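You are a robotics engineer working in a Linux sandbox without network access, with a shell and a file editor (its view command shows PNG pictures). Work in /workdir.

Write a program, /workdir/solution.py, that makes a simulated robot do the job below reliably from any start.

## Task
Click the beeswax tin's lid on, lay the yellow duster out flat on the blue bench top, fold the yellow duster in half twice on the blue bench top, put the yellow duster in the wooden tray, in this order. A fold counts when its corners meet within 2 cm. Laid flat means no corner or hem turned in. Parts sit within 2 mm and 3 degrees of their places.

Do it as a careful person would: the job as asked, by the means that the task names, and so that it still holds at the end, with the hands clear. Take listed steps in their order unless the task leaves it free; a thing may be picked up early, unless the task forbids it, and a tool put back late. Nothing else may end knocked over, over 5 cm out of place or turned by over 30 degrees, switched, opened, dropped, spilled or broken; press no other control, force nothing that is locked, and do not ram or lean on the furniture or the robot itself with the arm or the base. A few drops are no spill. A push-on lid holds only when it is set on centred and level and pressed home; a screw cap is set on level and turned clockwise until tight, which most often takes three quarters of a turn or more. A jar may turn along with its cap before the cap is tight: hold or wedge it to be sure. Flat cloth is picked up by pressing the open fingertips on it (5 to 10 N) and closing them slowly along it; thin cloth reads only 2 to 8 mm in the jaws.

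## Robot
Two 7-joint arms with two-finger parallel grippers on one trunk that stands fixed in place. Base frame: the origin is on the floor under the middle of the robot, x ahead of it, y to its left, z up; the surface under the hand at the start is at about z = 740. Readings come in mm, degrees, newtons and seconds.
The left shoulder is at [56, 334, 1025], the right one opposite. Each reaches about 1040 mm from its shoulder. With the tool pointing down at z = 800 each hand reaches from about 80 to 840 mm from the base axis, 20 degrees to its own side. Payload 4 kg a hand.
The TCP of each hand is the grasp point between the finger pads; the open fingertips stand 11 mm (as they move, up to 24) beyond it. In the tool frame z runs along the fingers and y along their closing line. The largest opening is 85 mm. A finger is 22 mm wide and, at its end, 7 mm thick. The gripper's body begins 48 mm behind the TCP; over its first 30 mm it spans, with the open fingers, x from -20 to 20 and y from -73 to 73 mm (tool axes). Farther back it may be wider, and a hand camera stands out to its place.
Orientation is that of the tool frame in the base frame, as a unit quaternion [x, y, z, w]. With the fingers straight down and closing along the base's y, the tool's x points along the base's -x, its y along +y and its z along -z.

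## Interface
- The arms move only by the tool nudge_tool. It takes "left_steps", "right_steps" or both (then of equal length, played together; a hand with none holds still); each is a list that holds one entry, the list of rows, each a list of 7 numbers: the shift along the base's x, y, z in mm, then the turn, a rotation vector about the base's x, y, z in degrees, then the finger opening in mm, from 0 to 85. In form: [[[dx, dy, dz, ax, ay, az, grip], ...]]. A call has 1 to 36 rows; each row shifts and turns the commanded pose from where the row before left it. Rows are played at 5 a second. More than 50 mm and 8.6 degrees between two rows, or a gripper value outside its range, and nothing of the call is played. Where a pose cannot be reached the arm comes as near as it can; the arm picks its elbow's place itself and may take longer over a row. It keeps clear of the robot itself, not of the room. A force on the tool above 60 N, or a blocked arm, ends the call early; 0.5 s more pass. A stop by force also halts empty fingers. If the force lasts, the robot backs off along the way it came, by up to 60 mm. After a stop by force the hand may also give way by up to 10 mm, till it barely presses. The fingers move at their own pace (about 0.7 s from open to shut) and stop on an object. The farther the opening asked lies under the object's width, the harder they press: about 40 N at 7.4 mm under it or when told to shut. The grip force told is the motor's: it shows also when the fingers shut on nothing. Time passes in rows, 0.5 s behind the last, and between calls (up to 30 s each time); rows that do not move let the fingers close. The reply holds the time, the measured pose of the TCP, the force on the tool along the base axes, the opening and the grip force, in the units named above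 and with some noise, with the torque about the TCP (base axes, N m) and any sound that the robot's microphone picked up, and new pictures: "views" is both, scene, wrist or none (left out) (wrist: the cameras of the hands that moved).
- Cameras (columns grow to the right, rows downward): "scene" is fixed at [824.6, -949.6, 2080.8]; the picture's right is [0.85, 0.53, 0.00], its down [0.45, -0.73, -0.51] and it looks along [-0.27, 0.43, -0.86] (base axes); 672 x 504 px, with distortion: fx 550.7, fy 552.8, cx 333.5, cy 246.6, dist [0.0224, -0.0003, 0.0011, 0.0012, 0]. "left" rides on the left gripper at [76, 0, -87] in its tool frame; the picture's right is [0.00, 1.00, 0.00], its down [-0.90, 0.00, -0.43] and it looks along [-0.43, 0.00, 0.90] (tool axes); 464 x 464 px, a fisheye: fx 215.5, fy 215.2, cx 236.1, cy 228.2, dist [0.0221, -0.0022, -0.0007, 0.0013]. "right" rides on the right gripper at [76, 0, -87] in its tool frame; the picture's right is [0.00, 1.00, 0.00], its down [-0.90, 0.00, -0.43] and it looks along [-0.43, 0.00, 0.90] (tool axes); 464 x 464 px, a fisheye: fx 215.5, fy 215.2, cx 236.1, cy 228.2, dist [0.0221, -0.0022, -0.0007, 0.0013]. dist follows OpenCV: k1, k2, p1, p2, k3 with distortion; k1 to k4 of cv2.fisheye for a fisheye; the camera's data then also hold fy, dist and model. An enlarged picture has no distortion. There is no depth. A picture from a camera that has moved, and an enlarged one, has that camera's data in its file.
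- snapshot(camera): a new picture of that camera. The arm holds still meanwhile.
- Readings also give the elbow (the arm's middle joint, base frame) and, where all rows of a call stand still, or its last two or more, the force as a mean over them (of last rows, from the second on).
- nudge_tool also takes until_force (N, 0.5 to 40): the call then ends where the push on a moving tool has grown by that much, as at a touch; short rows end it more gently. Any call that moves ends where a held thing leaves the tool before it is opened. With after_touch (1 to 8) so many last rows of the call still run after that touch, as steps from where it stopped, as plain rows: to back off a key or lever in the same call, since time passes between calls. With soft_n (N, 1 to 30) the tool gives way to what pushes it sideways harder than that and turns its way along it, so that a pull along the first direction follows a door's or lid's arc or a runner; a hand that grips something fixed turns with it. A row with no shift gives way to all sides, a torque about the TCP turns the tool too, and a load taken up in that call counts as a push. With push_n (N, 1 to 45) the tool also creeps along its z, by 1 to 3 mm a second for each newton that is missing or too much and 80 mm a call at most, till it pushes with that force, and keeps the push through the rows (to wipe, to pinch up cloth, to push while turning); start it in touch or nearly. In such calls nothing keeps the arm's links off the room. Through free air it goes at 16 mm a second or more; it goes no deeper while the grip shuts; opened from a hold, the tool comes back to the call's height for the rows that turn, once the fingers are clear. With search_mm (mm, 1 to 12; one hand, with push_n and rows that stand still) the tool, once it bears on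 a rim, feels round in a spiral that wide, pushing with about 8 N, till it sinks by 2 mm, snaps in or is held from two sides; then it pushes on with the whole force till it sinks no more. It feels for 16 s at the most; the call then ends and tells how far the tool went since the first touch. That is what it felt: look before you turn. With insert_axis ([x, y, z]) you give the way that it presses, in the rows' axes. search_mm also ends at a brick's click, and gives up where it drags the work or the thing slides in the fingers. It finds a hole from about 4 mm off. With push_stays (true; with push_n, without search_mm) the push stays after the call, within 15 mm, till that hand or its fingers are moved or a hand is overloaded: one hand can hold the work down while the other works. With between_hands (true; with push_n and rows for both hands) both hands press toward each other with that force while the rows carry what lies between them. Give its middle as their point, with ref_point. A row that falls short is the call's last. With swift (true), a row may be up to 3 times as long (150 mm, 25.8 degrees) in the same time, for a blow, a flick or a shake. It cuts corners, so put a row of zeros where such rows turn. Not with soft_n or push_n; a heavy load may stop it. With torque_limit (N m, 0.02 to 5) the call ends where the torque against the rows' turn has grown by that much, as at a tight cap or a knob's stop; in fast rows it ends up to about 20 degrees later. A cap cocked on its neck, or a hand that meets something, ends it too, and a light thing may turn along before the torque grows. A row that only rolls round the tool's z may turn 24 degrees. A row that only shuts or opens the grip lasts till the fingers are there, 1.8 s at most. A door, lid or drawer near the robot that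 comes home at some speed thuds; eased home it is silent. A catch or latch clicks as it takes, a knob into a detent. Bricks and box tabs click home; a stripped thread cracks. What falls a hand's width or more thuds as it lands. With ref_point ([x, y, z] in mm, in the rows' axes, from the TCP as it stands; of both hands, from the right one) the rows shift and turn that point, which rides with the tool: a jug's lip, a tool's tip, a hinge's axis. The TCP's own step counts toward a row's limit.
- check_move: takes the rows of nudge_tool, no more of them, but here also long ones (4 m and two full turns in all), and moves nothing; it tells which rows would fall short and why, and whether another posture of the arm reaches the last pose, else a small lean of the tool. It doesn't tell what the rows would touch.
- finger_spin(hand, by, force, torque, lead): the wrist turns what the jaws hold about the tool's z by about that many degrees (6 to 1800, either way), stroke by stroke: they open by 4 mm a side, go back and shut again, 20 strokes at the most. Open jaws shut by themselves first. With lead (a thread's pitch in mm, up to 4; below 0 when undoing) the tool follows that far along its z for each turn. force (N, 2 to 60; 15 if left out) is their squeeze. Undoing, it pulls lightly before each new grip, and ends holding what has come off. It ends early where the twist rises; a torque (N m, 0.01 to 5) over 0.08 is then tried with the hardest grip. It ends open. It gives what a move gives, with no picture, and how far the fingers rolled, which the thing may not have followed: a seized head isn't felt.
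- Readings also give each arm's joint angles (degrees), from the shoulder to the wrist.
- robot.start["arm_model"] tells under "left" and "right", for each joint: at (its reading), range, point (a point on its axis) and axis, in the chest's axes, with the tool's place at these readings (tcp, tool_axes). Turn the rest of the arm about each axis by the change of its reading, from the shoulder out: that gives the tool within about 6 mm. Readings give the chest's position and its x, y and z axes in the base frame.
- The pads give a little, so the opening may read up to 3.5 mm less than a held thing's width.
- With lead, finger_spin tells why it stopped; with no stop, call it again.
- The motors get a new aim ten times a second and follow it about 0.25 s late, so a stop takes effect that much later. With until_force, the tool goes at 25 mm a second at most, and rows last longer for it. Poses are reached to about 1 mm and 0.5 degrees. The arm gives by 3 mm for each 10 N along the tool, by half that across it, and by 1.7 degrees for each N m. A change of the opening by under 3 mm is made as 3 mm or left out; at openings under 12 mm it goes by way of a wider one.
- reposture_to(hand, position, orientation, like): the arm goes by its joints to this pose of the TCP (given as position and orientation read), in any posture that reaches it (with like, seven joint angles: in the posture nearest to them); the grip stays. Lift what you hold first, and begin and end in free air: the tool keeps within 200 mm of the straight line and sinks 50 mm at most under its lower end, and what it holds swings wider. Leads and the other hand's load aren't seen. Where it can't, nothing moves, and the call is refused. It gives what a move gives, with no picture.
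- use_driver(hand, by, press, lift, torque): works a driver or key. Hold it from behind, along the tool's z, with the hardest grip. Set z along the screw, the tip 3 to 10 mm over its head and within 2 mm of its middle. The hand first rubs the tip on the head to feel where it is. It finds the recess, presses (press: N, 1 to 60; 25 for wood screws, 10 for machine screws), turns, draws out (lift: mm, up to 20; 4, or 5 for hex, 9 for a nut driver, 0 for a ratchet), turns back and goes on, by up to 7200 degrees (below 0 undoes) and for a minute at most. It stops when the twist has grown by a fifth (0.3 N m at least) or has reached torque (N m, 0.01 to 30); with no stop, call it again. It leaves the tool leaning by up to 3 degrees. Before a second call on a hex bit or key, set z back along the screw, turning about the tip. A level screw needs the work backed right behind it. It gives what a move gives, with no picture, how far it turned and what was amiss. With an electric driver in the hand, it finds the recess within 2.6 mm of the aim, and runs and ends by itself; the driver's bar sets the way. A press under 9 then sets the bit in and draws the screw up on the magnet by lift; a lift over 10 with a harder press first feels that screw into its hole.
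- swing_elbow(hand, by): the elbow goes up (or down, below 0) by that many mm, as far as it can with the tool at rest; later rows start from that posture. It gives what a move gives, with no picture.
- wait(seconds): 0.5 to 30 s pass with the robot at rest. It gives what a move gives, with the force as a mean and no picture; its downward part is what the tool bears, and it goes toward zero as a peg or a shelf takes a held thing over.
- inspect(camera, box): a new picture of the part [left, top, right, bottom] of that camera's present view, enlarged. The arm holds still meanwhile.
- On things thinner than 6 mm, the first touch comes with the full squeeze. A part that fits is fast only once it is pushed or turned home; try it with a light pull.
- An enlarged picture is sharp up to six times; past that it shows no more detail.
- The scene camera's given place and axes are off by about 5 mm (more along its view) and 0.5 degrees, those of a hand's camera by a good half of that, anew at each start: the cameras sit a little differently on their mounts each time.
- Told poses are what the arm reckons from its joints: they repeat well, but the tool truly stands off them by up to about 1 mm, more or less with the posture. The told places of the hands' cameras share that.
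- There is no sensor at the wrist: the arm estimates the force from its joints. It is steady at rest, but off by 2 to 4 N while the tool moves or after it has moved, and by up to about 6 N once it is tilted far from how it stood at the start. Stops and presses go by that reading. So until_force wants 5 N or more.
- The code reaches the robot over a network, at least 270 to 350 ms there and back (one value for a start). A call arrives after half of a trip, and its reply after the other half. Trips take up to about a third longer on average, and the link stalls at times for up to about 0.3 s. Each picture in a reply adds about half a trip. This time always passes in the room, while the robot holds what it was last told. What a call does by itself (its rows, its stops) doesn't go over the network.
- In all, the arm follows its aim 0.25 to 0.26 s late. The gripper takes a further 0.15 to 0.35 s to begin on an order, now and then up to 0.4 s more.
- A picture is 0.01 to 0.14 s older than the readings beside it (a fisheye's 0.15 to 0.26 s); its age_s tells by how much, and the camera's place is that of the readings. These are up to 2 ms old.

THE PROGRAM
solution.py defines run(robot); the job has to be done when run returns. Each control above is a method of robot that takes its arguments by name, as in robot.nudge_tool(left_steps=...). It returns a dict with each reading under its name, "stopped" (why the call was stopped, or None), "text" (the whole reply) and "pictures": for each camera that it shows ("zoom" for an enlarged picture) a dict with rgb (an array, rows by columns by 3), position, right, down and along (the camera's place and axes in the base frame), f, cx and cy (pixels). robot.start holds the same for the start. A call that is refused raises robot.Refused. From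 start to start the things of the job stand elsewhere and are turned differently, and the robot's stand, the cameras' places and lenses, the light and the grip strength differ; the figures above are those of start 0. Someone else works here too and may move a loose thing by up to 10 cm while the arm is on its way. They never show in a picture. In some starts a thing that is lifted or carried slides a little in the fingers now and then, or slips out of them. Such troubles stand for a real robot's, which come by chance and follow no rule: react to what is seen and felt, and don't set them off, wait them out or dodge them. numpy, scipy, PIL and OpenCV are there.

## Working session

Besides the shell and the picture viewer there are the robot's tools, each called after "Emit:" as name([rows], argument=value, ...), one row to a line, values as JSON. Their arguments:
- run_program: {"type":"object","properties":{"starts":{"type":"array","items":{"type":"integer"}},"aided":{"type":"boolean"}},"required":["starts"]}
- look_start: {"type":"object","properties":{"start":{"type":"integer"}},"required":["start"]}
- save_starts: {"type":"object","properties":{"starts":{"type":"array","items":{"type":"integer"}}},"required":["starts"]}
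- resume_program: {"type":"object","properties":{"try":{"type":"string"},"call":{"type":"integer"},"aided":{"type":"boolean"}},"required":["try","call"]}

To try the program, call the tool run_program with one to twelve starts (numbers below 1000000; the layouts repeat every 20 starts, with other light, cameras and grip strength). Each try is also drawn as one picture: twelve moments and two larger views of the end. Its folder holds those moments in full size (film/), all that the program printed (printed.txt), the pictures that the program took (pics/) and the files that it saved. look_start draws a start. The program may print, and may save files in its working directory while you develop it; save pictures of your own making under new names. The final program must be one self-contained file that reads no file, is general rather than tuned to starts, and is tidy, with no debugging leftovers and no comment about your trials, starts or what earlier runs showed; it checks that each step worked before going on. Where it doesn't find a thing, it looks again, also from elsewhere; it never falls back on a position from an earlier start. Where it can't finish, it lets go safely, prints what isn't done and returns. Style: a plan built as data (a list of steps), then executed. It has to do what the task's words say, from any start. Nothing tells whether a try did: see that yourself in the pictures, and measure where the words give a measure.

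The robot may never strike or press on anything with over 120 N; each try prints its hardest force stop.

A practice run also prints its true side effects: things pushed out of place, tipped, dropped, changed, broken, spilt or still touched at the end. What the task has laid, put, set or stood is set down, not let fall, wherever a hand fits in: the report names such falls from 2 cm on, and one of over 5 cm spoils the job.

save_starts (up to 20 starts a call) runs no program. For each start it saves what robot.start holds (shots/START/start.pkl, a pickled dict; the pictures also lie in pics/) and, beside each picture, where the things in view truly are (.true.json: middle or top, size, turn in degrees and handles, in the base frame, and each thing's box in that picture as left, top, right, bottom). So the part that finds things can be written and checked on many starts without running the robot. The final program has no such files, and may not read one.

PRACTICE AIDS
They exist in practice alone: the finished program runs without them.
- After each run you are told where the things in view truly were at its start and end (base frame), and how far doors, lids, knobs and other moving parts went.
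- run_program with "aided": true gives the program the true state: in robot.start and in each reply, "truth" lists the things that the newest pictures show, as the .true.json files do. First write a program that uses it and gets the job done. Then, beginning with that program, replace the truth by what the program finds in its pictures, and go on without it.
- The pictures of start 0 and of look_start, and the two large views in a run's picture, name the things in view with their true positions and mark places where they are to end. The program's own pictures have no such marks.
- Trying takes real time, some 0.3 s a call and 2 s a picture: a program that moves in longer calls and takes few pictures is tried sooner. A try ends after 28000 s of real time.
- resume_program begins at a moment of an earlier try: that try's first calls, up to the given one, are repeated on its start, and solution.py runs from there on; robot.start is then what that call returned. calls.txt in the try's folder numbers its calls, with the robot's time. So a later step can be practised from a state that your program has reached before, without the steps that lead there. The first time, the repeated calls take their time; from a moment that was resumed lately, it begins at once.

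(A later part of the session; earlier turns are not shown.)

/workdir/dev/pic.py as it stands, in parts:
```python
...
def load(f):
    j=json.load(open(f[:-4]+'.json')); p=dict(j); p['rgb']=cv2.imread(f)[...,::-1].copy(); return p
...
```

View /workdir/dev/s.png

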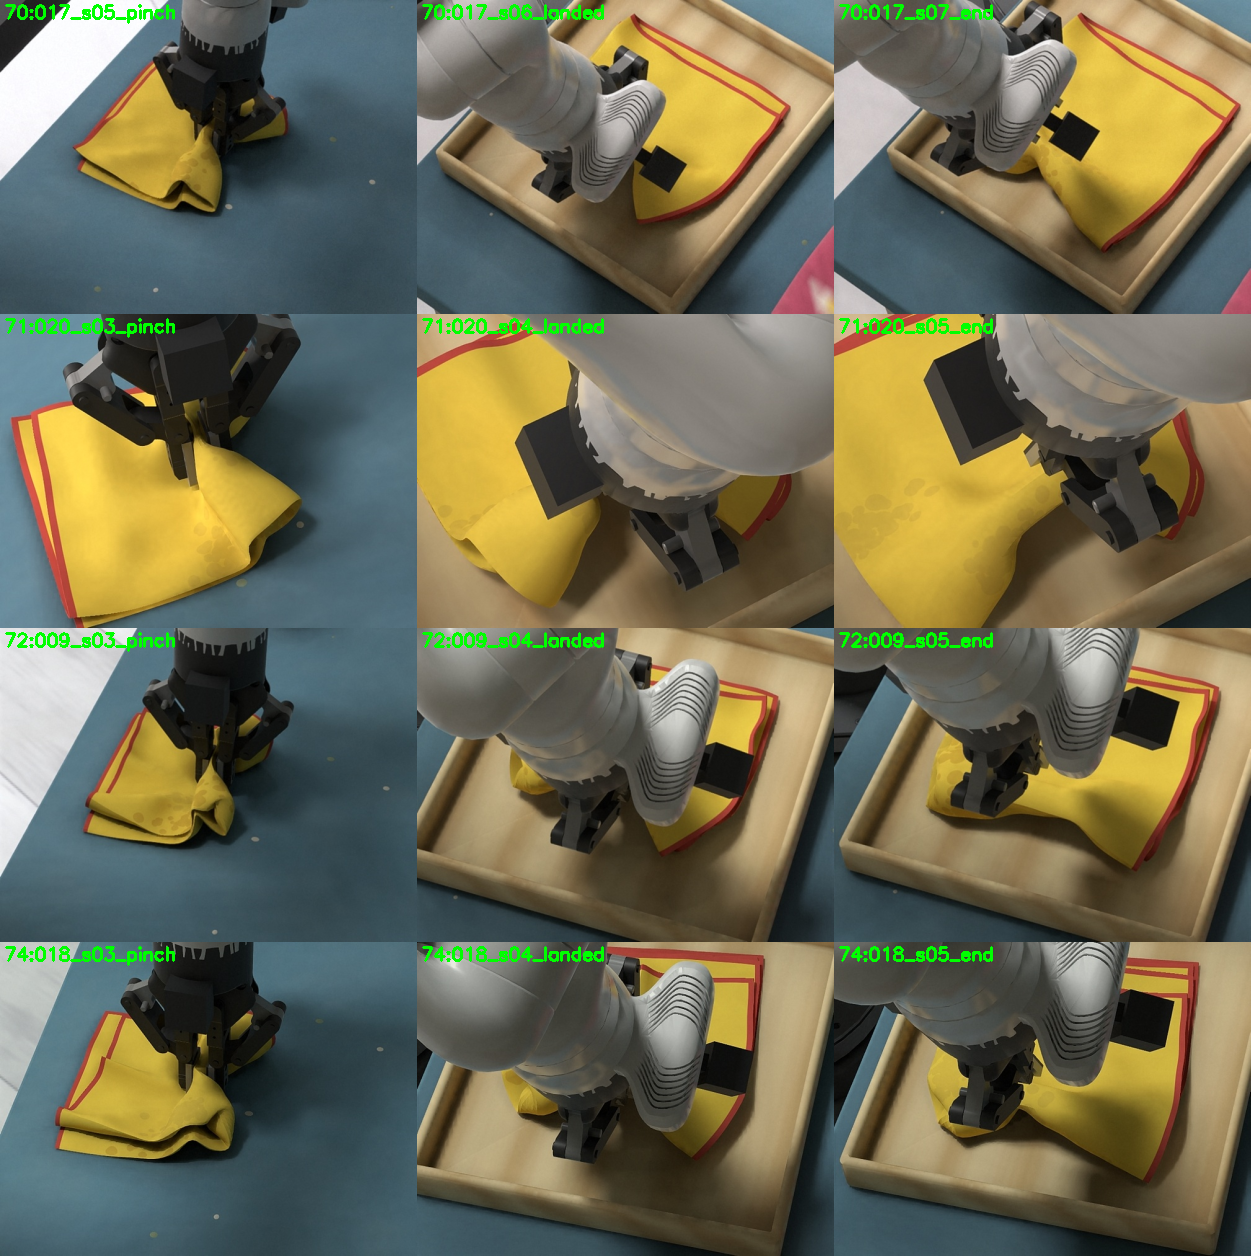

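```bash
cd /workdir/dev; python3 t20.py 045 046 047 | grep -v "fold 1" | grep -v stroke; cat t31.py; python3 t31.py 046 047
```

```text
045_start41 006   fold 2 length [-0.  6.  2. -8.] out [ 5. -8. -2.  4.] z [748. 742. 741. 741.] => 18 seen 9
045_start41 007      tray turn -93 length [-14.   4.   4.   5.] out [10. -6. -2. -0.] change [-13.  -3.   3.  13.] side change [ 4.  1. -1. -4.] z [748. 749. 748. 746.] => 24 seen 35
045_start42 007   fold 2 length [ -2.  -3.  15. -10.] out [ 10.   8. -15.  -3.] z [742. 741. 741. 741.] => 30 seen 26
045_start42 008      tray turn -13 length [ -4.  -5. -20.  30.] out [ -4.  -1. -19.  23.] change [-14. -12.  -9.  35.] side change [-8. -5. -1. 14.] z [749. 747. 746. 749.] => 65 seen 70
045_start43 012   fold 2 length [-6.  7.  5. -7.] out [-1. -1. -5.  7.] z [748. 750. 748. 741.] => 18 seen 14
045_start43 013      tray turn -3 length [ -4.  -8. -11.  22.] out [ 6. -9. -7.  9.] change [-2. -7. -6. 16.] side change [ 1. -1. -1.  2.] z [751. 754. 752. 749.] => 37 seen 53
045_start44 010   fold 2 length [ -2.  12.  -0. -10.] out [ 0.  0. -3.  2.] z [745. 741. 742. 741.] => 21 seen 7
045_start44 011      tray turn -94 length [-8.  7.  1.  0.] out [-2. -1. -4.  6.] change [-6. -4.  1. 10.] side change [-2. -2. -1.  5.] z [752. 749. 748. 747.] => 15 seen 14
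045_start45 008   fold 2 length [-2. -4. 13. -6.] out [  9.   7. -13.  -4.] z [747. 741. 741. 741.] => 27 seen 30
045_start45 009      tray turn -89 length [-8. -7. 11.  3.] out [ 10.   8. -10.  -9.] change [-6. -3. -1. 10.] side change [ 1.  1.  3. -5.] z [752. 746. 746. 746.] => 28 seen 42
045_start46 006   fold 2 length [ 4.  3. -1. -6.] out [ 1.  1. -3.  2.] z [746. 744. 742. 741.] => 11 seen 3
045_start46 007      tray turn -97 length [-20.   6.   6.   8.] out [-3. -0.  4. -0.] change [-24.   3.   7.  14.] side change [-3.  0.  1.  2.] z [751. 768. 765. 765.] => 31 seen 76
045_start47 009   fold 2 length [-13.  24.  25. -35.] out [ 38. -38. -39.  40.] z [746. 751. 741. 741.] => 99 seen 68
045_start49 009   fold 2 length [-1.  3. -2. -1.] out [ 18.  13. -15. -15.] z [749. 750. 743. 741.] => 34 seen 46
045_start50 006   fold 2 length [-8.  4.  6. -0.] out [12. -4. -4. -4.] z [742. 742. 741. 741.] => 21 seen 28
045_start50 007      tray turn -0 length [ 3. -1. -1. -0.] out [ 2. -2. -2.  3.] change [-9.  2.  3.  3.] side change [-7.  1.  3.  2.] z [752. 748. 747. 746.] => 8 seen 15
045_start51 009   fold 2 length [-20.  26.  24. -30.] out [ 32. -44. -34.  44.] z [743. 749. 742. 741.] => 105 seen 64
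046_start52 011   fold 2 length [-2.  7. -0. -5.] out [ 0. -4.  3.  0.] z [746. 743. 742. 741.] => 13 seen 7
046_start52 012      tray turn -89 length [-15.   5.   4.   5.] out [ 6. -4.  0. -2.] change [-13.  -2.   4.  10.] side change [ 6. -1. -3. -3.] z [748. 749. 747. 746.] => 23 seen 24
046_start53 011   fold 2 length [ -7.  -6.  28. -15.] out [ 15.  -5. -28.  18.] z [748. 752. 741. 744.] => 63 seen 75
046_start54 006   fold 2 length [ -3.  -3.  19. -13.] out [  8.   8. -22.   6.] z [746. 745. 747. 741.] => 44 seen 46
046_start54 012   fold 2 length [-3. -2. 15. -9.] out [  7.   5. -14.   2.] z [753. 741. 741. 742.] => 30 seen 24
046_start54 015      tray turn -94 length [-20.  -4.  17.   7.] out [ 14.   4. -11.  -6.] change [-16.  -3.   2.  16.] side change [ 8. -2.  2. -8.] z [758. 746. 746. 746.] => 46 seen 37
046_start56 008   fold 2 length [-11.   6.   5.  -1.] out [14. -8. -5. -1.] z [749. 742. 742. 741.] => 29 seen 28
046_start56 011      tray turn -88 length [-11.   4.   4.   4.] out [12. -4. -4. -4.] change [-4. -2.  1.  6.] side change [-1.  2.  1. -2.] z [755. 751. 749. 746.] => 23 seen 39
046_start57 007   fold 2 length [ 3.  1.  3. -7.] out [ 2. -2. -2.  2.] z [744. 743. 741. 741.] => 11 seen 7
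046_start57 008      tray turn -95 length [-4. -5. -3. 11.] out [ 3. -1. -0. -1.] change [-7. -6. -6. 18.] side change [-0.  0.  2. -2.] z [751. 749. 748. 746.] => 16 seen 16
046_start58 007   fold 2 length [-3.  6.  3. -7.] out [ 2. -2. -4.  5.] z [751. 746. 741. 741.] => 16 seen 5
046_start58 008      tray turn -90 length [-3.  4.  1. -3.] out [ 0. -2. -2.  4.] change [ 0. -2. -2.  4.] side change [-1.  1.  2. -1.] z [758. 752. 746. 746.] => 13 seen 5
046_start61 008   fold 2 length [  6.   6.   4. -15.] out [-2. -3. -1.  7.] z [745. 743. 743. 741.] => 23 seen 13
046_start61 009      tray turn -94 length [ 2.  4.  0. -6.] out [-2. -4.  0.  6.] change [-3. -2. -3.  9.] side change [-1. -1.  1. -0.] z [753. 751. 750. 746.] => 14 seen 10
046_start62 010   fold 2 length [ 7.  8. -6. -8.] out [ 4.  4. -8. -2.] z [748. 741. 742. 741.] => 19 seen 12
046_start62 011      tray turn -97 length [ 0. -2. -1.  2.] out [ 6.  8. -8. -6.] change [-6. -9.  5. 10.] side change [ 1.  2. -0. -3.] z [755. 746. 748. 746.] => 17 seen 24
046_start63 010   fold 2 length [ -5.  19.  -3. -10.] out [-10.  -5.   6.   9.] z [768. 748. 741. 741.] => 33 seen 16
046_start63 013      tray turn -86 length [-18.  14.   0.   3.] out [-18.  -8.  12.  14.] change [-10.  -5.   3.  12.] side change [-6. -3.  5.  4.] z [780. 760. 748. 746.] => 51 seen 42
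047_start66 016   fold 2 length [  7.  10.  -1. -16.] out [-4. -4.  4.  4.] z [744. 741. 741. 741.] => 28 seen 10
047_start66 017      tray turn -91 length [  2.   7.   1. -11.] out [-4. -2.  4.  2.] change [-5. -3.  2.  5.] side change [ 1.  2. -1. -2.] z [751. 746. 746. 746.] => 19 seen 11
047_start67 017   fold 2 length [ 4.  6. -2. -8.] out [-20. -18.  16.  21.] z [749. 748. 744. 741.] => 43 seen 63
047_start69 007   fold 2 length [ 3. 10. -5. -8.] out [ 2. -3. -2.  4.] z [748. 741. 742. 741.] => 19 seen 16
047_start70 009   fold 2 length [  4.  24.  24. -51.] out [ 10. -12.   6.  -6.] z [742. 743. 741. 741.] => 76 seen 36
047_start70 016   fold 2 length [ 2.  8. -0. -8.] out [ 2.  0. -4.  2.] z [752. 742. 741. 741.] => 16 seen 10
047_start70 017      tray turn -88 length [-10.  10.   1.  -2.] out [ 2. -2. -2.  2.] change [-11.   3.   2.   7.] side change [ 0. -2.  2. -0.] z [756. 747. 747. 746.] => 22 seen 19
047_start71 019   fold 2 length [-10.   5.   5.  -1.] out [ 2. -2. -2.  2.] z [746. 750. 748. 741.] => 16 seen 11
047_start71 020      tray turn -85 length [-8.  4.  4.  0.] out [-2. -2. -0.  4.] change [ 2. -2. -2.  1.] side change [-4.  1.  2.  1.] z [752. 753. 752. 746.] => 11 seen 12
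047_start72 008   fold 2 length [ 2.  4. -0. -6.] out [ 1.  1. -4.  2.] z [756. 744. 742. 741.] => 18 seen 2
047_start72 009      tray turn -92 length [-9.  5.  3.  1.] out [-0.  2. -2.  0.] change [-11.   1.   3.   8.] side change [-2.  1.  2. -1.] z [764. 748. 747. 746.] => 21 seen 21
047_start73 009   fold 2 length [  0.  12.   4. -17.] out [ -1. -11.   4.   7.] z [744. 744. 741. 741.] => 34 seen 20
047_start74 017   fold 2 length [-10.   6.   7.  -3.] out [ 6. -4. -2.  0.] z [749. 744. 742. 742.] => 20 seen 10
047_start74 018      tray turn -88 length [-20.  -2.   9.  12.] out [ 0.  0. -2.  1.] change [-10.  -8.   2.  15.] side change [-6.  4.  1.  1.] z [756. 751. 749. 748.] => 33 seen 69
import re,glob,ast,numpy as np,sys
np.set_printoptions(precision=0,suppress=True,linewidth=200,formatter={'float':lambda v:'%4.0f'%v})
def cl(l): return np.array(ast.literal_eval(l.split('cloth ')[1].split(' top')[0]),float)
def mx(c): return np.linalg.norm(c[:,None]-c[None],axis=-1).max()
for run in sys.argv[1:]:
  for d in sorted(glob.glob(f'/workdir/runs/{run}_start*')):
    L=open(d+'/log.txt').read().split('\n'); cur=None; order=None
    for i,l in enumerate(L):
        if 'cloth [[' in l and 'SEEN' in L[i-1]: cur=cl(l); n=L[i-1].split()[1][1:4]
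        if 'CARRY' not in l: continue
        kind=l.split()[1]; j=next((k for k in range(i,len(L)) if 'SEEN' in L[k]),None)
        if j is None or kind not in('fold_once','fold_again','put_away'): continue
        turn=float(l.split()[3]); a=np.radians(turn); Rm=np.array([[np.cos(a),-np.sin(a)],[np.sin(a),np.cos(a)]])
        t=(cur[:,:2]-cur[:,:2].mean(0))@Rm.T
        if kind=='fold_once': outer=t[:,0]<0; continue
        S=[(L[k].split()[1],cl(L[k+1])) for k in range(i,j) if 'SPY' in L[k] and 'cloth' in L[k+1]]+[('look',cl(L[j+1]))]
        if kind=='fold_again':
            up=t[:,0]<0
            try: order=[int(np.flatnonzero((up==u)&(outer==o))[0]) for u,o in((1,1),(1,0),(0,0),(0,1))]
            except IndexError: continue
            out=[]
            for tag,c in S:
                if tag=='pinch':
                    m=((c[:,:2]-cur[:,:2])@Rm.T)[order]; out.append('drawn in %s'%(m[:,0]*[1,1,-1,-1]))
                else: out.append('%s %s'%(tag,-(c-c.mean(0))[order,0]))
            print(d[-11:],n,'fold2',*out,'=> %.0f'%mx(S[-1][1]))
        elif order:
            out=['before %s'%t[order,1]]
            for tag,c in S:
                if tag=='pinch': out.append('drawn in %s'%(-((c[:,:2]-cur[:,:2])@Rm.T)[order,1]))
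                elif tag!='end': out.append('%s %s'%(tag,(c-c.mean(0))[order,1]))
            g=[re.findall(r' g(\S+)',x)[1] for x in L[i:j] if x.startswith('[pinch]')]
            print(d[-11:],n,'   tow',*out,'=> %.0f'%mx(S[-1][1]),g)
046_start52 011 fold2 drawn in [  45   34   38   38] landed [   4    6   -2   -8] look [  -2    7   -0   -5] => 13
046_start52 012    tow before [  -2    7    0   -5] drawn in [  -5   -9  -10  -10] landed [ -16    6    4    6] look [ -15    5    4    5] => 23 ['36.5/7.4', '8.0/30.8', '7.2/28.7']
046_start53 011 fold2 drawn in [  32   32   29   47] landed [  -7   -6   28  -15] look [  -7   -6   28  -15] => 63
046_start54 006 fold2 drawn in [  36   36   24   31] landed [  -3   -3   19  -13] look [  -3   -3   19  -13] => 44
046_start54 012 fold2 drawn in [  34   33   28   32] landed [  -4   -2   15   -9] look [  -3   -2   15   -9] => 30
046_start54 015    tow before [  -4   -1   15   -9] drawn in [  -2   -3   -4   -3] landed [ -18   -4   16    6] look [ -20   -4   17    7] => 46 ['35.2/6.9', '10.0/20.7', '9.2/18.5']
046_start56 008 fold2 drawn in [  56   37   38   38] landed [ -10    6    4   -0] look [ -11    6    5   -1] => 29
046_start56 011    tow before [  -7    6    3   -2] drawn in [   1   -1   -1   -1] landed [ -10    3    3    3] look [ -11    4    4    4] => 23 ['22.1/13.3', '5.9/23.2', '5.9/22.7', '7.3/4.0', '5.9/28.4']
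046_start57 007 fold2 drawn in [  36   36   38   38] landed [   3    1    2   -7] look [   3    1    3   -7] => 11
046_start57 008    tow before [   3    1    3   -7] drawn in [  -4   -4   -2   -2] landed [  -4   -5   -3   11] look [  -4   -5   -3   11] => 16 ['17.3/7.4', '11.5/21.6']
046_start58 007 fold2 drawn in [  38   35   37   37] landed [  -3    7    4   -7] look [  -3    6    3   -7] => 16
046_start58 008    tow before [  -3    6    3   -7] drawn in [ -16  -13  -12  -11] landed [  -1    3    0   -3] look [  -3    4    1   -3] => 13 ['18.0/0.0', '6.8/18.7', '17.2/0.2', '6.5/15.8', '6.8/11.3', '6.8/11.3']
046_start61 008 fold2 drawn in [  36   38   38   49] landed [   7    6    3  -16] look [   6    6    4  -15] => 23
046_start61 009    tow before [   6    6    4  -16] drawn in [  -4   -5   -5   -6] landed [   3    3    0   -6] look [   2    4    0   -6] => 14 ['29.3/5.8', '12.7/24.0', '7.7/25.1']
046_start62 010 fold2 drawn in [  45   43   38   38] landed [   7    8   -6   -8] look [   7    8   -6   -8] => 19
046_start62 011    tow before [   6    7   -5   -8] drawn in [   2    2   -3   -3] landed [   0   -2   -1    2] look [   0   -2   -1    2] => 17 ['20.4/9.9', '9.6/22.7', '8.4/19.5', '10.4/10.2', '8.4/19.7', '10.8/9.2', '8.8/19.1']
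046_start63 010 fold2 drawn in [  32   27   42   46] landed [  -5   19   -3  -10] look [  -5   19   -3  -10] => 33
046_start63 013    tow before [  -7   19   -3   -9] drawn in [   4   -6  -20  -21] landed [ -14   13   -1    2] look [ -18   14    0    3] => 51 ['22.8/15.1', '6.8/19.9', '6.8/19.5', '8.0/6.9', '8.4/3.5', '8.8/2.9', '6.4/23.2']
047_start66 016 fold2 drawn in [  32   33   32   43] landed [   8   10   -2  -16] look [   7   10   -1  -16] => 28
047_start66 017    tow before [   7   10   -1  -16] drawn in [  -6   -7   -7   -7] landed [   3    8    0  -12] look [   2    7    1  -11] => 19 ['25.2/7.8', '12.7/31.7', '13.3/31.9']
047_start67 017 fold2 drawn in [  37   36   35   34] landed [   5    6   -2   -8] look [   4    6   -2   -8] => 43
047_start69 007 fold2 drawn in [  37   28   34   33] landed [   2   10   -6   -8] look [   3   10   -5   -8] => 19
047_start70 009 fold2 drawn in [  33   19   28   35] landed [   6   22   23  -52] look [   4   24   24  -51] => 76
047_start70 016 fold2 drawn in [  29   22   38   39] landed [   2    8   -0   -8] look [   2    8   -0   -8] => 16
047_start70 017    tow before [   2    8   -1   -8] drawn in [ -12  -14  -14  -15] landed [  -5   10   -1   -3] look [ -10   10    1   -2] => 22 ['24.4/16.8', '11.5/28.8', '11.1/26.6', '13.2/7.1', '10.5/29.1']
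047_start71 019 fold2 drawn in [  54   37   37   37] landed [ -10    5    6   -1] look [ -10    5    5   -1] => 16
047_start71 020    tow before [ -10    5    5   -1] drawn in [  -9   -6   -6   -6] landed [  -5    3    3   -1] look [  -8    4    4    0] => 11 ['26.4/12.3', '8.4/33.3', '7.2/30.3']
047_start72 008 fold2 drawn in [  36   36   34   32] landed [   3    4   -0   -6] look [   2    4   -0   -6] => 18
047_start72 009    tow before [   2    4   -0   -7] drawn in [   1   -6   -7   -6] landed [  -8    6    2    0] look [  -9    5    3    1] => 21 ['10.9/31.0', '4.8/34.8']
047_start73 009 fold2 drawn in [  35   37   39   39] landed [   6   12    2  -20] look [   0   12    4  -17] => 34
047_start74 017 fold2 drawn in [  57   36   37   36] landed [ -10    6    7   -2] look [ -10    6    7   -3] => 20
047_start74 018    tow before [ -10    6    7   -3] drawn in [  -4   -5   -5   -6] landed [ -17    1    6    9] look [ -20   -2    9   12] => 33 ['12.4/31.7', '10.4/36.9']
```

```bash
cd /workdir/dev; cat kin.py; cat mock.py; cat xp2.py | head -60; grep -n "#203\|#20[0-9]\|#21[0-9]\|#22[0-3]" ../runs/047_start72/log.txt | cut -c1-330
```

```text
import numpy as np, pickle
from scipy.spatial.transform import Rotation as Rot
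from scipy.optimize import least_squares
S=pickle.load(open('/workdir/shots/0/start.pkl','rb')); M=S['arm_model']; CH=np.array(S['chest position'])
def fk(h,q):
    m=M[h]; R=np.eye(3); t=np.zeros(3); pts=[]; ax=[]
    for i in range(7):
        p=R@np.array(m['point'][i])+t; a=R@np.array(m['axis'][i]); pts.append(p+CH); ax.append(a)
        r=Rot.from_rotvec(a*np.radians(q[i]-m['at'][i])).as_matrix()
        R=r@R; t=r@(t-p)+p
    return R@np.array(m['tcp'])+t+CH, R@np.array(m['tool_axes']).T, np.array(pts), np.array(ax)
def ik(h,p,R,q0=None):
    m=M[h]; q0=np.array(m['at'] if q0 is None else q0,float); lo,hi=np.array(m['range']).T
    def f(q):
        P,Q,_,_=fk(h,q)
        return np.r_[P-p,Rot.from_matrix(Q@R.as_matrix().T).as_rotvec()*300,(q-q0)*0.01]
    r=least_squares(f,np.clip(q0,lo+1,hi-1),bounds=(lo,hi),max_nfev=60)
    return r.x, np.linalg.norm(r.fun[:6])
from ld import *
class Fake:
    class Refused(Exception): pass
    def __init__(s,pic):
        s.pic=pic; s.start={'time':0}; s.p={}; s.g={}; s.n=0
        for h in HANDS: q=parked(h); s.p[h]=[q.tcp(),q.rotation()]; s.g[h]=85
        s.start=s.rep()
    def rep(s,**k):
        r={'stopped':None,'text':'','time':s.n*.2,'pictures':{'left':s.pic,'right':s.pic,'zoom':s.pic}}
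        for h in HANDS: r.update({h+'_position':s.p[h][0].copy(),h+'_orientation':s.p[h][1].as_quat(),h+'_finger_gap':max(s.g[h],2.4),h+'_grip_force':20,h+'_joint angles':[0]*7})
        return r
    def nudge_tool(s,**k):
        for h in HANDS:
            for r in k.get(h+'_steps',[[]])[0]:
                assert k.get('swift') or norm(r[:3])<=50 and norm(r[3:6])<=8.6,r
                assert not(k.get('swift') and 'push_n' in k)
                s.p[h]=[s.p[h][0]+r[:3],Rotation.from_rotvec(r[3:6],degrees=True)*s.p[h][1]]; s.g[h]=r[6]
        s.n+=len(next(v for a,v in k.items() if 'steps' in a)[0])+5
        if V: print('    ',*[f'{h} {s.p[h][0]} g{s.g[h]:.0f}' for h in HANDS],{a:v for a,v in k.items() if 'steps' not in a})
        return s.rep()
    def check_move(s,**k):
        assert all(len(v[0])<=36 for v in k.values()); return s.rep()
    def snapshot(s,**k): return s.rep()
V=1
def go(spec,act):
    f=files(spec)[0]; D,B,T=ld(f); R=Fake(D.view._src[0][0] if hasattr(D.view,'_src') else pickle.load(open(f,'rb'))[0][0][0]); st=Station(R); st.bench=B; L=Laundry(st)
    t=T['duster tray']; L.tray=Tray(np.array(t['top'][:2]),t['yaw']+90,1); L.find_tray=lambda:L.tray; L.has_moved=lambda *a:False
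    fp=L.first_possible
    def show(cs):
        c=fp(cs); L.c=c; return c
    L.first_possible=show
    print('==',spec,act,B.front,L.tray.centre); getattr(L,act)(D); print('  time',R.n*.2)
    for ps in [L.c.poses]+L.c.route: print('  ',*[f'{h} {p.tip} y{p.yaw:.0f} l{p.lean} o{overreach(h,p.tip,p.lean):.0f}' for h,p in ps.items()])
if __name__=='__main__':
    V=0
    go('043_start13:15','spread'); go('043_start0:6','fold_once'); go('043_start0:7','fold_again'); go('043_start19:12','fold_again'); go('043_start1:8','fold_again'); go('042_start1:20','put_away'); go('042_start13:15','put_away')
def side(L,x,y):
    st=L.station; st.opening['left']=85.
    p=Pose(np.array([x,y+85,768.]),90.,np.array([0,-48.]))
    st.move({'left':[p.shifted(UP*70),p]},300,16)
    LAST['pic']=st.snapshot('left')
def peek(L,x,y,tag):
    st=L.station
    z=st.enlarge('left',LAST['pic'],np.array([[x-48,y,740],[x+48,y,740],[x,y,812.]]))
    SPY[1]+=1; g=f"{st.gap('right')}_{st.squeeze('right'):.0f}"; cv2.imwrite(f"x_s{SPY[1]:02d}_{tag}_{g}.jpg",z['rgb'][::-1,::-1,::-1]); log('   PEEK',tag,g); cloth()
def shut(st,to,push=PRESS,n=6):
    st.opening['right']=to
    st.play({'right':[[0,0,0.1*(-1)**i,0,0,0,to] for i in range(n)]},push_n=push)
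def run(robot):
    st=Station(robot); L=Laundry(st); R=['right']
    st.bench=Bench([st.snapshot(h) for h in HANDS]); st.bench.tin=np.array([493.,283.])
    st.camera_error={'left':np.array([1.7,-.6,0])}
    L.place=np.array([545.,0]); D=L.look()
    e=sorted(D.edges(),key=lambda e:e.inward[1]); way=unit(e[-1].inward-e[0].inward); a,b=D.chord((e[0].middle+e[-1].middle)/2,across(way))
    c=Carry({'left':Bite(a+across(way)*24,way,78.,0.),'right':Bite(b-across(way)*24,way,78.,0.)},0); LAST['carry']=c
    L.pinch(c); o=c.origin
    for dy,h in ((0,100),(0,180),(60,180),(-40,110),(-130,45)): c.go(o+[0,dy],h)
    c.land(o+[0,-190],heading(-90),True); L.follow(c.route)
    st.opening.update({h:st.gap(h)+20 for h in HANDS}); st.stay(HANDS)
    st.move({h:[st.pose(h).shifted(np.array([0,-34,10.])),st.pose(h).shifted(np.array([0,-40,90.]))] for h in HANDS},[80,200])
    L.place=o+[0,-140]; D=L.look()
    e=min(D.edges(),key=lambda e:e.inward[1])
    for tag,dx,op,lean in (('staged',0,78.,0),('wide',-83,84.,0),('gentle',83,78.,0),('double',0,78.,0),('lean',-83,78.,30)):
        p=e.middle+across(e.inward)*dx+e.inward*(34+lean/3); x,y=p[0],p[1]+32
        c=Carry({'right':Bite(p,across(e.inward),op,0.)},0)
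        if lean: q=c.poses['right']; c.poses['right']=Pose(q.tip+UP*6,q.yaw,np.array([0,lean*1.]))
        L.press_on(c); side(L,x,y)
        if tag=='staged':
            for g in (40.,20.,11.): shut(st,g,n=4); peek(L,x,y,tag)
        if tag=='double':
            shut(st,12.); peek(L,x,y,tag); st.play({'right':[[0,0,9,0,0,0,12.]]}); st.opening['right']=78.; st.play({'right':[[0,0,-2,0,0,0,78.]]*3}); st.stay(R,6,push_n=PRESS); peek(L,x,y,tag)
        shut(st,7. if tag=='gentle' else 0.); peek(L,x,y,tag)
        if tag!='gentle' and st.squeeze('right')<15:
            st.stay(R,1,max(st.gap('right')+.5,4.)); st.opening['right']=0.; st.play({'right':[[0,0,b,0,0,0,0] for b in (3,0,0,0)]}); peek(L,x,y,tag+'sq')
        P=st.pose('right'); st.move({'right':[P.shifted(UP*35)]},100); st.stay(R,3); peek(L,x,y,tag+'up')
        st.move({'right':[P.shifted(UP*4)]},100); L.smooth_out(c,0.)
196:[set_down] t=358.0 #200 real=7890 l:[553.5, 96.3, 867.8] F[-1.6, 1.1, -0.6] T[-0.49, -0.03, 0.19] g25.5/0.0 r:[556.1, -81.1, 865.5] F[2.7, -0.4, 0.9] T[0.07, 0.35, -0.12] g23.5/0.0 [-15  66 -57  66  15  76  63] [  26   59   11   48  -16   95 -106]
197:[view_from] t=361.6 #201 real=7895 l:[411.6, 48.0, 1062.4] F[0.1, 0.7, -0.2] T[-0.42, -0.07, 0.02] g85.3/0.1 r:[400.5, -479.8, 1052.4] F[-0.1, -0.8, -0.1] T[0.15, 0.08, -0.08] g23.5/0.1 [ 11  25 -44  78  17  83  -4] [-33  10 -11  95   2  76 -11]
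198:   SEEN x009_look #203 area 0.25 hemmed 0.55 flaps [] flat 0 once 0 twice 1 [168.6 154.7 166.3 148.1] [385.1 -73.8 539.5 -64.  528.9 101.9 381.1  94.8]
202:[view_from] t=366.4 #204 real=7904 l:[400.0, 479.6, 1052.3] F[0.1, 0.2, 0.1] T[-0.09, 0.05, -0.14] g85.3/0.1 r:[406.5, -428.5, 1063.6] F[0.7, -2.2, 0.1] T[0.41, 0.17, 0.04] g85.3/0.1 [-39  10 -18  95   3  76  -3] [-30   8 -16  95   2  77  -2]
206:[press_on] t=370.9 #207 real=7912 l:[400.1, 479.4, 1053.3] F[1.7, 1.3, 0.8] T[-0.27, 0.16, -0.08] g85.3/0.1 r:[504.3, 18.1, 793.2] F[0.5, -0.7, 0.3] T[0.04, 0.05, -0.08] g80.2/0.0 [-39  10 -18  95   3  76  -3] [ 20  55 -35  78  34  58  31]
208:[press_on] t=374.0 #209 real=7918 l:[400.0, 479.5, 1053.2] F[1.8, 1.4, 0.8] T[-0.29, 0.15, -0.07] g85.3/0.0 r:[504.7, 17.7, 757.4] F[1.1, 0.7, 1.3] T[-0.07, 0.22, -0.12] g80.2/0.1 [-39  10 -18  95   3  76  -3] [ 20  58 -34  79  36  53  29]
209:[press_on] t=375.8 #210 real=7926 l:[399.9, 479.4, 1053.3] F[1.7, 1.4, 0.7] T[-0.26, 0.16, -0.08] g85.3/0.1 r:[505.1, 17.8, 755.9] F[1.2, -0.2, 7.0] T[-0.07, 0.4, -0.06] g80.9/2.2 [-39  10 -18  95   3  76  -3] [ 20  58 -34  79  36  53  29]
210:[pinch] t=379.6 #211 real=7952 l:[399.8, 479.4, 1053.3] F[1.3, 1.1, 0.4] T[-0.22, 0.1, -0.07] g85.3/0.0 r:[468.1, 18.8, 767.4] F[3.4, -2.1, 17.9] T[0.16, 0.27, -0.09] g10.9/31.0 [-39  10 -18  95   3  76  -3] [ 22  54 -33  86  35  50  25]
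211:[pinch] t=381.4 #212 real=7966 l:[399.9, 479.4, 1053.3] F[1.4, 1.1, 0.3] T[-0.25, 0.11, -0.08] g85.3/0.1 r:[467.6, 17.7, 767.7] F[4.0, -0.8, 8.9] T[0.22, 0.37, -0.05] g4.8/34.8 [-39  10 -18  95   3  76  -3] [ 22  54 -33  87  35  50  24]
215:[follow] t=386.4 #214 real=8014 l:[400.1, 479.4, 1053.2] F[0.5, 0.2, -0.4] T[-0.06, -0.05, -0.07] g85.3/0.0 r:[485.9, -482.8, 779.6] F[0.8, -0.8, 0.9] T[0.04, 0.07, -0.09] g4.8/34.8 [-39  10 -18  95   3  76  -3] [-48  51 -26  94   0  50  29]
218:[set_down] t=388.4 #216 real=8029 l:[400.0, 479.5, 1053.2] F[0.7, 0.3, -0.5] T[-0.06, -0.04, -0.05] g85.3/0.0 r:[485.7, -483.0, 779.6] F[1.7, -1.3, 1.3] T[0.06, 0.18, -0.04] g24.8/0.1 [-39  10 -18  95   3  76  -3] [-48  51 -26  93   0  50  29]
219:[set_down] t=389.9 #217 real=8037 l:[400.0, 479.4, 1053.2] F[0.5, 0.0, -0.3] T[-0.04, -0.06, -0.05] g85.3/0.1 r:[485.9, -517.4, 789.4] F[1.8, -1.3, 2.1] T[0.02, 0.15, -0.03] g24.8/0.0 [-39  10 -18  95   3  76  -3] [-50  51 -25  89   1  55  32]
220:[set_down] t=391.1 #218 real=8042 l:[400.1, 479.3, 1053.2] F[1.8, -0.3, -0.2] T[0.05, 0.16, -0.06] g85.3/0.0 r:[485.9, -516.9, 869.5] F[2.2, -0.2, 1.1] T[-0.06, 0.29, 0.04] g24.8/0.0 [-39  10 -18  95   3  76  -3] [-52  44 -28  86   0  65  29]
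223:[view_from] t=393.6 #220 real=8047 l:[399.7, 480.2, 1053.4] F[0.5, 0.9, -0.7] T[-0.27, 0.05, 0.01] g85.3/0.1 r:[415.4, -427.9, 1063.2] F[0.0, -0.7, 1.6] T[0.11, 0.06, -0.1] g85.3/0.1 [-39  10 -18  95   3  76  -3] [-37  10 -25  94   4  77  -4]
224:   SEEN x010_look #222 area 0.25 hemmed 0.55 flaps [18] flat 0 once 0 twice 1 [156.7 148.6 160.9 174.2] [ 411.  -528.6  559.6 -527.9  562.3 -367.1  388.2 -373.6]
```

```bash
cd /workdir/runs; grep "CARRY put_away" 04[4567]_start*/log.txt | cut -c1-200; grep -h "TRAY Tray" 04[567]_start*/log.txt | cut -c1-330 | head -5; python3 - <<'E'
import pickle,numpy as np
S=pickle.load(open('/workdir/shots/0/start.pkl','rb')); print(S['arm_model']['right'])
E
cat ../shots/0/pics/000_scene.true.json | head -c 3000
```

```text
044_start24/log.txt:   CARRY put_away turn -94 width 0 right bite [435.1  11.9] az -92 yaw 178 lean [-0.  0.] -> [ 381.9 -537.6  757. ] yaw 84;
044_start26/log.txt:   CARRY put_away turn -107 width 0 right bite [566.8   3.5] az -79 yaw 11 lean [0. 0.] -> [ 514.9 -473.6  757. ] yaw -96;
044_start27/log.txt:   CARRY put_away turn -89 width 0 right bite [531.5  11.1] az -91 yaw -1 lean [ 0. -0.] -> [ 496. -534.  757.] yaw -90;
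044_start28/log.txt:   CARRY put_away turn -94 width 0 right bite [424.8 -26.9] az -90 yaw -0 lean [ 0. -0.] -> [ 375.3 -480.8  757. ] yaw -94;
044_start30/log.txt:   CARRY put_away turn -93 width 0 right bite [474.5   4. ] az -87 yaw 3 lean [0. 0.] -> [ 414. -514.  757.] yaw -90;
044_start30/log.txt:   CARRY put_away turn -87 width 0 right bite [480.3  37.5] az -93 yaw -3 lean [ 0. -0.] -> [ 414. -514.  757.] yaw -90;
044_start31/log.txt:   CARRY put_away turn -86 width 0 right bite [ 426.1 -147.1] az -88 yaw 2 lean [0. 0.] -> [ 397.1 -584.6  757. ] yaw -84;
044_start33/log.txt:   CARRY put_away turn -87 width 0 right bite [622.1  11.1] az -91 yaw -1 lean [ 0. -0.] -> [ 582.4 -533.   757. ] yaw -88;
044_start34/log.txt:   CARRY put_away turn -86 width 0 right bite [583.  -20.4] az -94 yaw -4 lean [ 0. -0.] -> [ 519. -483.  757.] yaw -90;
044_start35/log.txt:   CARRY put_away turn -86 width 0 right bite [570.5 -54.6] az -94 yaw -4 lean [ 0. -0.] -> [ 534. -553.  757.] yaw -90;
044_start38/log.txt:   CARRY put_away turn -89 width 0 right bite [ 481.4 -113.7] az -91 yaw -1 lean [ 0. -0.] -> [ 420. -556.  757.] yaw -90;
045_start41/log.txt:   CARRY put_away turn -93 width 0 right bite [473.2  42.6] az 179 yaw 89 lean [0. 0.] -> [ 484.6 -345.   763. ] yaw -4;
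045_start42/log.txt:   CARRY put_away turn -13 width 0 right bite [495.1 -83.4] az 97 yaw 7 lean [-0.3  2. ] -> [ 528.8 -491.4  763. ] yaw -6;
045_start43/log.txt:   CARRY put_away turn -3 width 0 right bite [408.5   3. ] az 93 yaw 3 lean [-0.1  2. ] -> [ 432. -455.  763.] yaw 0;
045_start44/log.txt:   CARRY put_away turn -94 width 0 right bite [370.9   7.5] az 178 yaw 88 lean [0. 0.] -> [ 386.9 -492.4  763. ] yaw -6;
045_start45/log.txt:   CARRY put_away turn -89 width 0 right bite [472.1  38.2] az 175 yaw 85 lean [0. 0.] -> [ 493.6 -372.5  763. ] yaw -4;
045_start46/log.txt:   CARRY put_away turn -97 width 0 right bite [522.9  -8.3] az -179 yaw 91 lean [-2. -0.] -> [ 521.2 -420.4  763. ] yaw -6;
045_start50/log.txt:   CARRY put_away turn -0 width 0 right bite [416.1  -2.5] az 90 yaw 0 lean [-0.  2.] -> [ 415.  -473.5  763. ] yaw 0;
046_start52/log.txt:   CARRY put_away turn -89 width 0 right bite [478.   12.5] az 179 yaw 89 lean [0. 0.] -> [ 486.  -481.5  763. ] yaw 0;
046_start54/log.txt:   CARRY put_away turn -94 width 0 right bite [520.8 -21.7] az -176 yaw 94 lean [-0.  0.] -> [ 520.  -458.5  763. ] yaw -0;
046_start56/log.txt:   CARRY put_away turn -88 width 0 right bite [420.4 -14.7] az -178 yaw 92 lean [-0.  0.] -> [ 449.3 -440.9  763. ] yaw 4;
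046_start57/log.txt:   CARRY put_away turn -95 width 0 right bite [418.4  11.7] az 179 yaw 89 lean [0. 0.] -> [ 429.7 -454.8  763. ] yaw -6;
046_start58/log.txt:   CARRY put_away turn -90 width 0 right bite [ 421.8 -114.6] az 180 yaw 90 lean [0. 0.] -> [ 420. -512.  763.] yaw 0;
046_start61/log.txt:   CARRY put_away turn -94 width 0 right bite [480.3  41.8] az -180 yaw 90 lean [-0.  0.] -> [ 477.8 -354.9  763. ] yaw -4;
046_start62/log.txt:   CARRY put_away turn -97 width 0 right bite [518.8 -44.1] az -179 yaw 91 lean [-0.  0.] -> [ 524.7 -501.8  763. ] yaw -6;
046_start63/log.txt:   CARRY put_away turn -86 width 0 right bite [408.9  17.9] az 176 yaw 86 lean [0. 0.] -> [ 425. -470.  763.] yaw 0;
047_start66/log.txt:   CARRY put_away turn -91 width 0 right bite [525.   12.4] az 177 yaw 87 lean [0. 0.] -> [ 522.8 -433.4  763. ] yaw -4;
047_start70/log.txt:   CARRY put_away turn -88 width 0 right bite [422.5  10.5] az 178 yaw 88 lean [0. 0.] -> [ 417. -481.  763.] yaw 0;
047_start71/log.txt:   CARRY put_away turn -85 width 0 right bite [ 376.4 -150.3] az 179 yaw 89 lean [0. 0.] -> [ 389.1 -550.9  763. ] yaw 4;
047_start72/log.txt:   CARRY put_away turn -92 width 0 right bite [464.5  16.4] az -178 yaw 92 lean [-0.  0.] -> [ 489.  -473.5  763. ] yaw -0;
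047_start74/log.txt:   CARRY put_away turn -88 width 0 right bite [523.8 -26.5] az 178 yaw 88 lean [0. 0.] -> [ 516.  -445.5  763. ] yaw 0;
   TRAY Tray(centre=array([ 486., -325.]), yaw=-4, match=0.696484386920929) {'name': 'duster tray', 'top': [483.0, -326.0, 745.0], 'size': [233.0, 223.0], 'yaw': -95.0}
   TRAY Tray(centre=array([ 531., -470.]), yaw=-6, match=0.775390625) {'name': 'duster tray', 'top': [531.0, -469.0, 745.0], 'size': [233.0, 223.0], 'yaw': -96.0}
   TRAY Tray(centre=array([ 432., -436.]), yaw=0, match=0.8177570700645447) {'name': 'duster tray', 'top': [427.0, -437.0, 745.0], 'size': [233.0, 223.0], 'yaw': -91.0}
   TRAY Tray(centre=array([ 389., -472.]), yaw=-6, match=0.7984375357627869) {'name': 'duster tray', 'top': [388.0, -473.0, 745.0], 'size': [233.0, 223.0], 'yaw': -96.0}
   TRAY Tray(centre=array([ 495., -353.]), yaw=-4, match=0.7906250357627869) {'name': 'duster tray', 'top': [489.0, -358.0, 745.0], 'size': [233.0, 223.0], 'yaw': -94.0}
{'at': [34.8, 16.58, -10.28, 85.21, 3.21, 78.47, 134.83], 'range': [[-175.0, 175.0], [-126.0, 126.0], [-175.0, 175.0], [2.0, 145.0], [-175.0, 175.0], [-117.0, 117.0], [-175.0, 175.0]], 'point': [[60.0, -330.0, -128.4], [63.1, -334.4, 0.0], [116.0, -305.4, 201.6], [160.8, -266.6, 403.6], [300.1, -117.0, 362.3], [373.1, -43.2, 341.1], [373.5, -43.5, 173.7]], 'axis': [[0.0, 0.0, 1.0], [-0.5706, 0.8212, 0.0], [-0.2344, -0.1629, -0.9584], [-0.7019, 0.7104, 0.0509], [-0.6898, -0.6959, 0.1997], [-0.7108, 0.7034, -0.004], [-0.0029, 0.0027, 1.0]], 'slides': [False, False, False, False, False, False, False], 'tcp': [373.9, -43.9, 31.6], 'tool_axes': [[-1.0, -0.0022, -0.0029], [-0.0022, 1.0, -0.0027], [0.0029, -0.0027, -1.0]]}
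{"time_s": 0.0, "things": [{"name": "beeswax tin", "centre": [400.0, 65.0, 754.0], "size": [54.0, 54.0, 28.0], "yaw": -149.0, "tilt": 0, "foot_top_z": [740.0, 768.0], "box": [384, 151, 402, 171]}, {"name": "beeswax lid", "centre": [342.0, 334.0, 745.0], "size": [60.0, 60.0, 11.0], "yaw": -174.0, "tilt": 0, "foot_top_z": [740.0, 751.0], "box": [407, 94, 425, 110]}, {"name": "yellow duster", "centre": [342.0, -72.0, 762.0], "corners": [[259.0, 3.0, 747.0], [290.0, -159.0, 748.0], [457.0, -100.0, 750.0], [394.0, 1.0, 756.0]], "top_z": 801.0, "own_corners": [[388.0, -55.0, 741.0], [457.0, -100.0, 750.0], [348.0, -43.0, 794.0], [301.0, -14.0, 741.0]], "lies_open": 0.21, "box": [324, 155, 384, 208]}, {"name": "blue bench top", "top": [528.0, -60.0, 740.0], "size": [1180.0, 580.0], "yaw": -90.0}, {"name": "duster tray", "top": [391.0, -471.0, 745.0], "size": [233.0, 223.0], "yaw": -87.0}, {"name": "pink t-shirt", "centre": [698.0, 376.0, 776.0], "corners": [[602.0, 434.0, 754.0], [693.0, 263.0, 752.0], [792.0, 351.0, 748.0], [709.0, 469.0, 749.0]], "top_z": 852.0, "own_corners": [[628.0, 373.0, 746.0], [689.0, 374.0, 746.0], [728.0, 279.0, 745.0], [641.0, 456.0, 749.0]], "lies_open": 0.19, "neck": [783.0, 377.0, 747.0], "box": [495, 106, 553, 158]}, {"name": "wash basket", "centre": [693.0, 370.0, 777.0], "size": [260.0, 210.0, 75.0], "yaw": -90.0, "tilt": 0, "foot_top_z": [740.0, 815.0], "box": [475, 85, 572, 177]}]}
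```

View /workdir/start0/pics/000_scene.png

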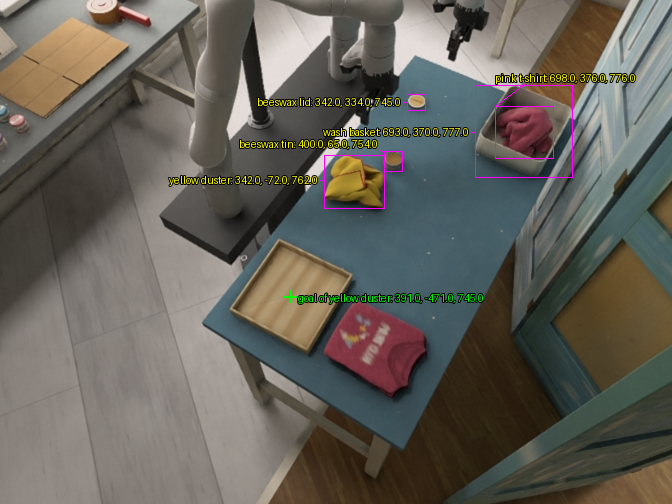

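```bash
cd /workdir/dev; grep -n "BENCH\|CARRY put_away\|TRAY\|SEEN x007\|CALIB" ../runs/045_start41/log.txt | cut -c1-260; grep -A3 "SEEN x007" ../runs/045_start41/log.txt | cut -c1-300; sed -n 118,132p ../runs/045_start41/calls.txt | cut -c1-200; grep -n "pinch\]" ../runs/045_start41/log.txt | tail -4 | cut -c1-260
```

```text
7:   BENCH 330.0 [-608.  588.] {'name': 'blue bench top', 'top': [628.0, -10.0, 740.0], 'size': [1180.0, 580.0], 'yaw': -90.0}
124:   SEEN x007_look #123 area 0.27 hemmed 0.52 flaps [] flat 0 once 0 twice 1 [169.7 167.8 165.2 163.4] [375.2 -43.2 543.  -40.8 543.9 124.4 380.6 126.4]
127:   IN TRAY False
129:   TRAY Tray(centre=array([ 486., -325.]), yaw=-4, match=0.696484386920929) {'name': 'duster tray', 'top': [483.0, -326.0, 745.0], 'size': [233.0, 223.0], 'yaw': -95.0}
131:   CARRY put_away turn -93 width 0 right bite [473.2  42.6] az 179 yaw 89 lean [0. 0.] -> [ 484.6 -345.   763. ] yaw -4;
153:   IN TRAY False
   SEEN x007_look #123 area 0.27 hemmed 0.52 flaps [] flat 0 once 0 twice 1 [169.7 167.8 165.2 163.4] [375.2 -43.2 543.  -40.8 543.9 124.4 380.6 126.4]
   cloth [[378, 118, 741], [387, 124, 741], [380, 125, 748], [373, 112, 742]] top 766.0 open 0.25 DIST [11, 10, 16, 8, 10, 18]
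   SPREAD 9
   IN TRAY False
118 234.8 s nudge_tool
119 236.3 s nudge_tool
120 237.9 s nudge_tool
121 241.0 s nudge_tool
122 241.4 s snapshot
123 242.1 s inspect
124 245.7 s nudge_tool
125 246.0 s snapshot
126 246.9 s check_move
127 250.7 s nudge_tool
128 251.0 s snapshot
129 253.7 s nudge_tool
130 255.5 s nudge_tool
131 258.6 s nudge_tool
132 259.9 s nudge_tool
225:[pinch] t=410.2 #209 real=2031 l:[559.0, 183.4, 765.7] F[-1.7, -1.6, 8.8] T[0.42, 0.08, -0.06] g3.2/5.1 r:[550.4, -80.4, 766.0] F[0.9, 1.0, 7.0] T[-0.13, 0.01, -0.04] g2.7/6.1 [  8  48 -14  91  16  42  72] [  0  63 -53  82  54  62  37]
226:[pinch] t=411.4 #210 real=2037 l:[558.5, 184.4, 766.2] F[-0.4, -0.6, -1.9] T[0.17, 0.01, -0.03] g3.2/4.0 r:[549.9, -81.8, 766.8] F[1.0, 0.7, 0.0] T[-0.08, 0.06, -0.01] g2.7/5.7 [  8  48 -14  91  16  42  72] [  0  63 -53  82  54  62  37]
227:[pinch] t=413.0 #211 real=2044 l:[558.6, 184.4, 766.0] F[0.1, -0.6, -0.2] T[0.23, 0.06, -0.02] g4.1/0.0 r:[550.0, -81.8, 766.9] F[1.0, 0.6, -0.1] T[-0.07, 0.05, -0.04] g4.1/0.2 [  8  48 -14  91  16  42  72] [  0  63 -53  82  54  62  37]
228:[pinch] t=414.5 #212 real=2051 l:[558.5, 184.4, 766.2] F[-0.4, -0.7, -2.1] T[0.26, 0.07, -0.02] g2.4/34.4 r:[549.9, -81.8, 766.9] F[1.0, 0.6, -0.1] T[-0.07, 0.04, -0.02] g2.4/35.1 [  8  48 -14  91  16  42  72] [  0  63 -53  82  54  62  37]
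```

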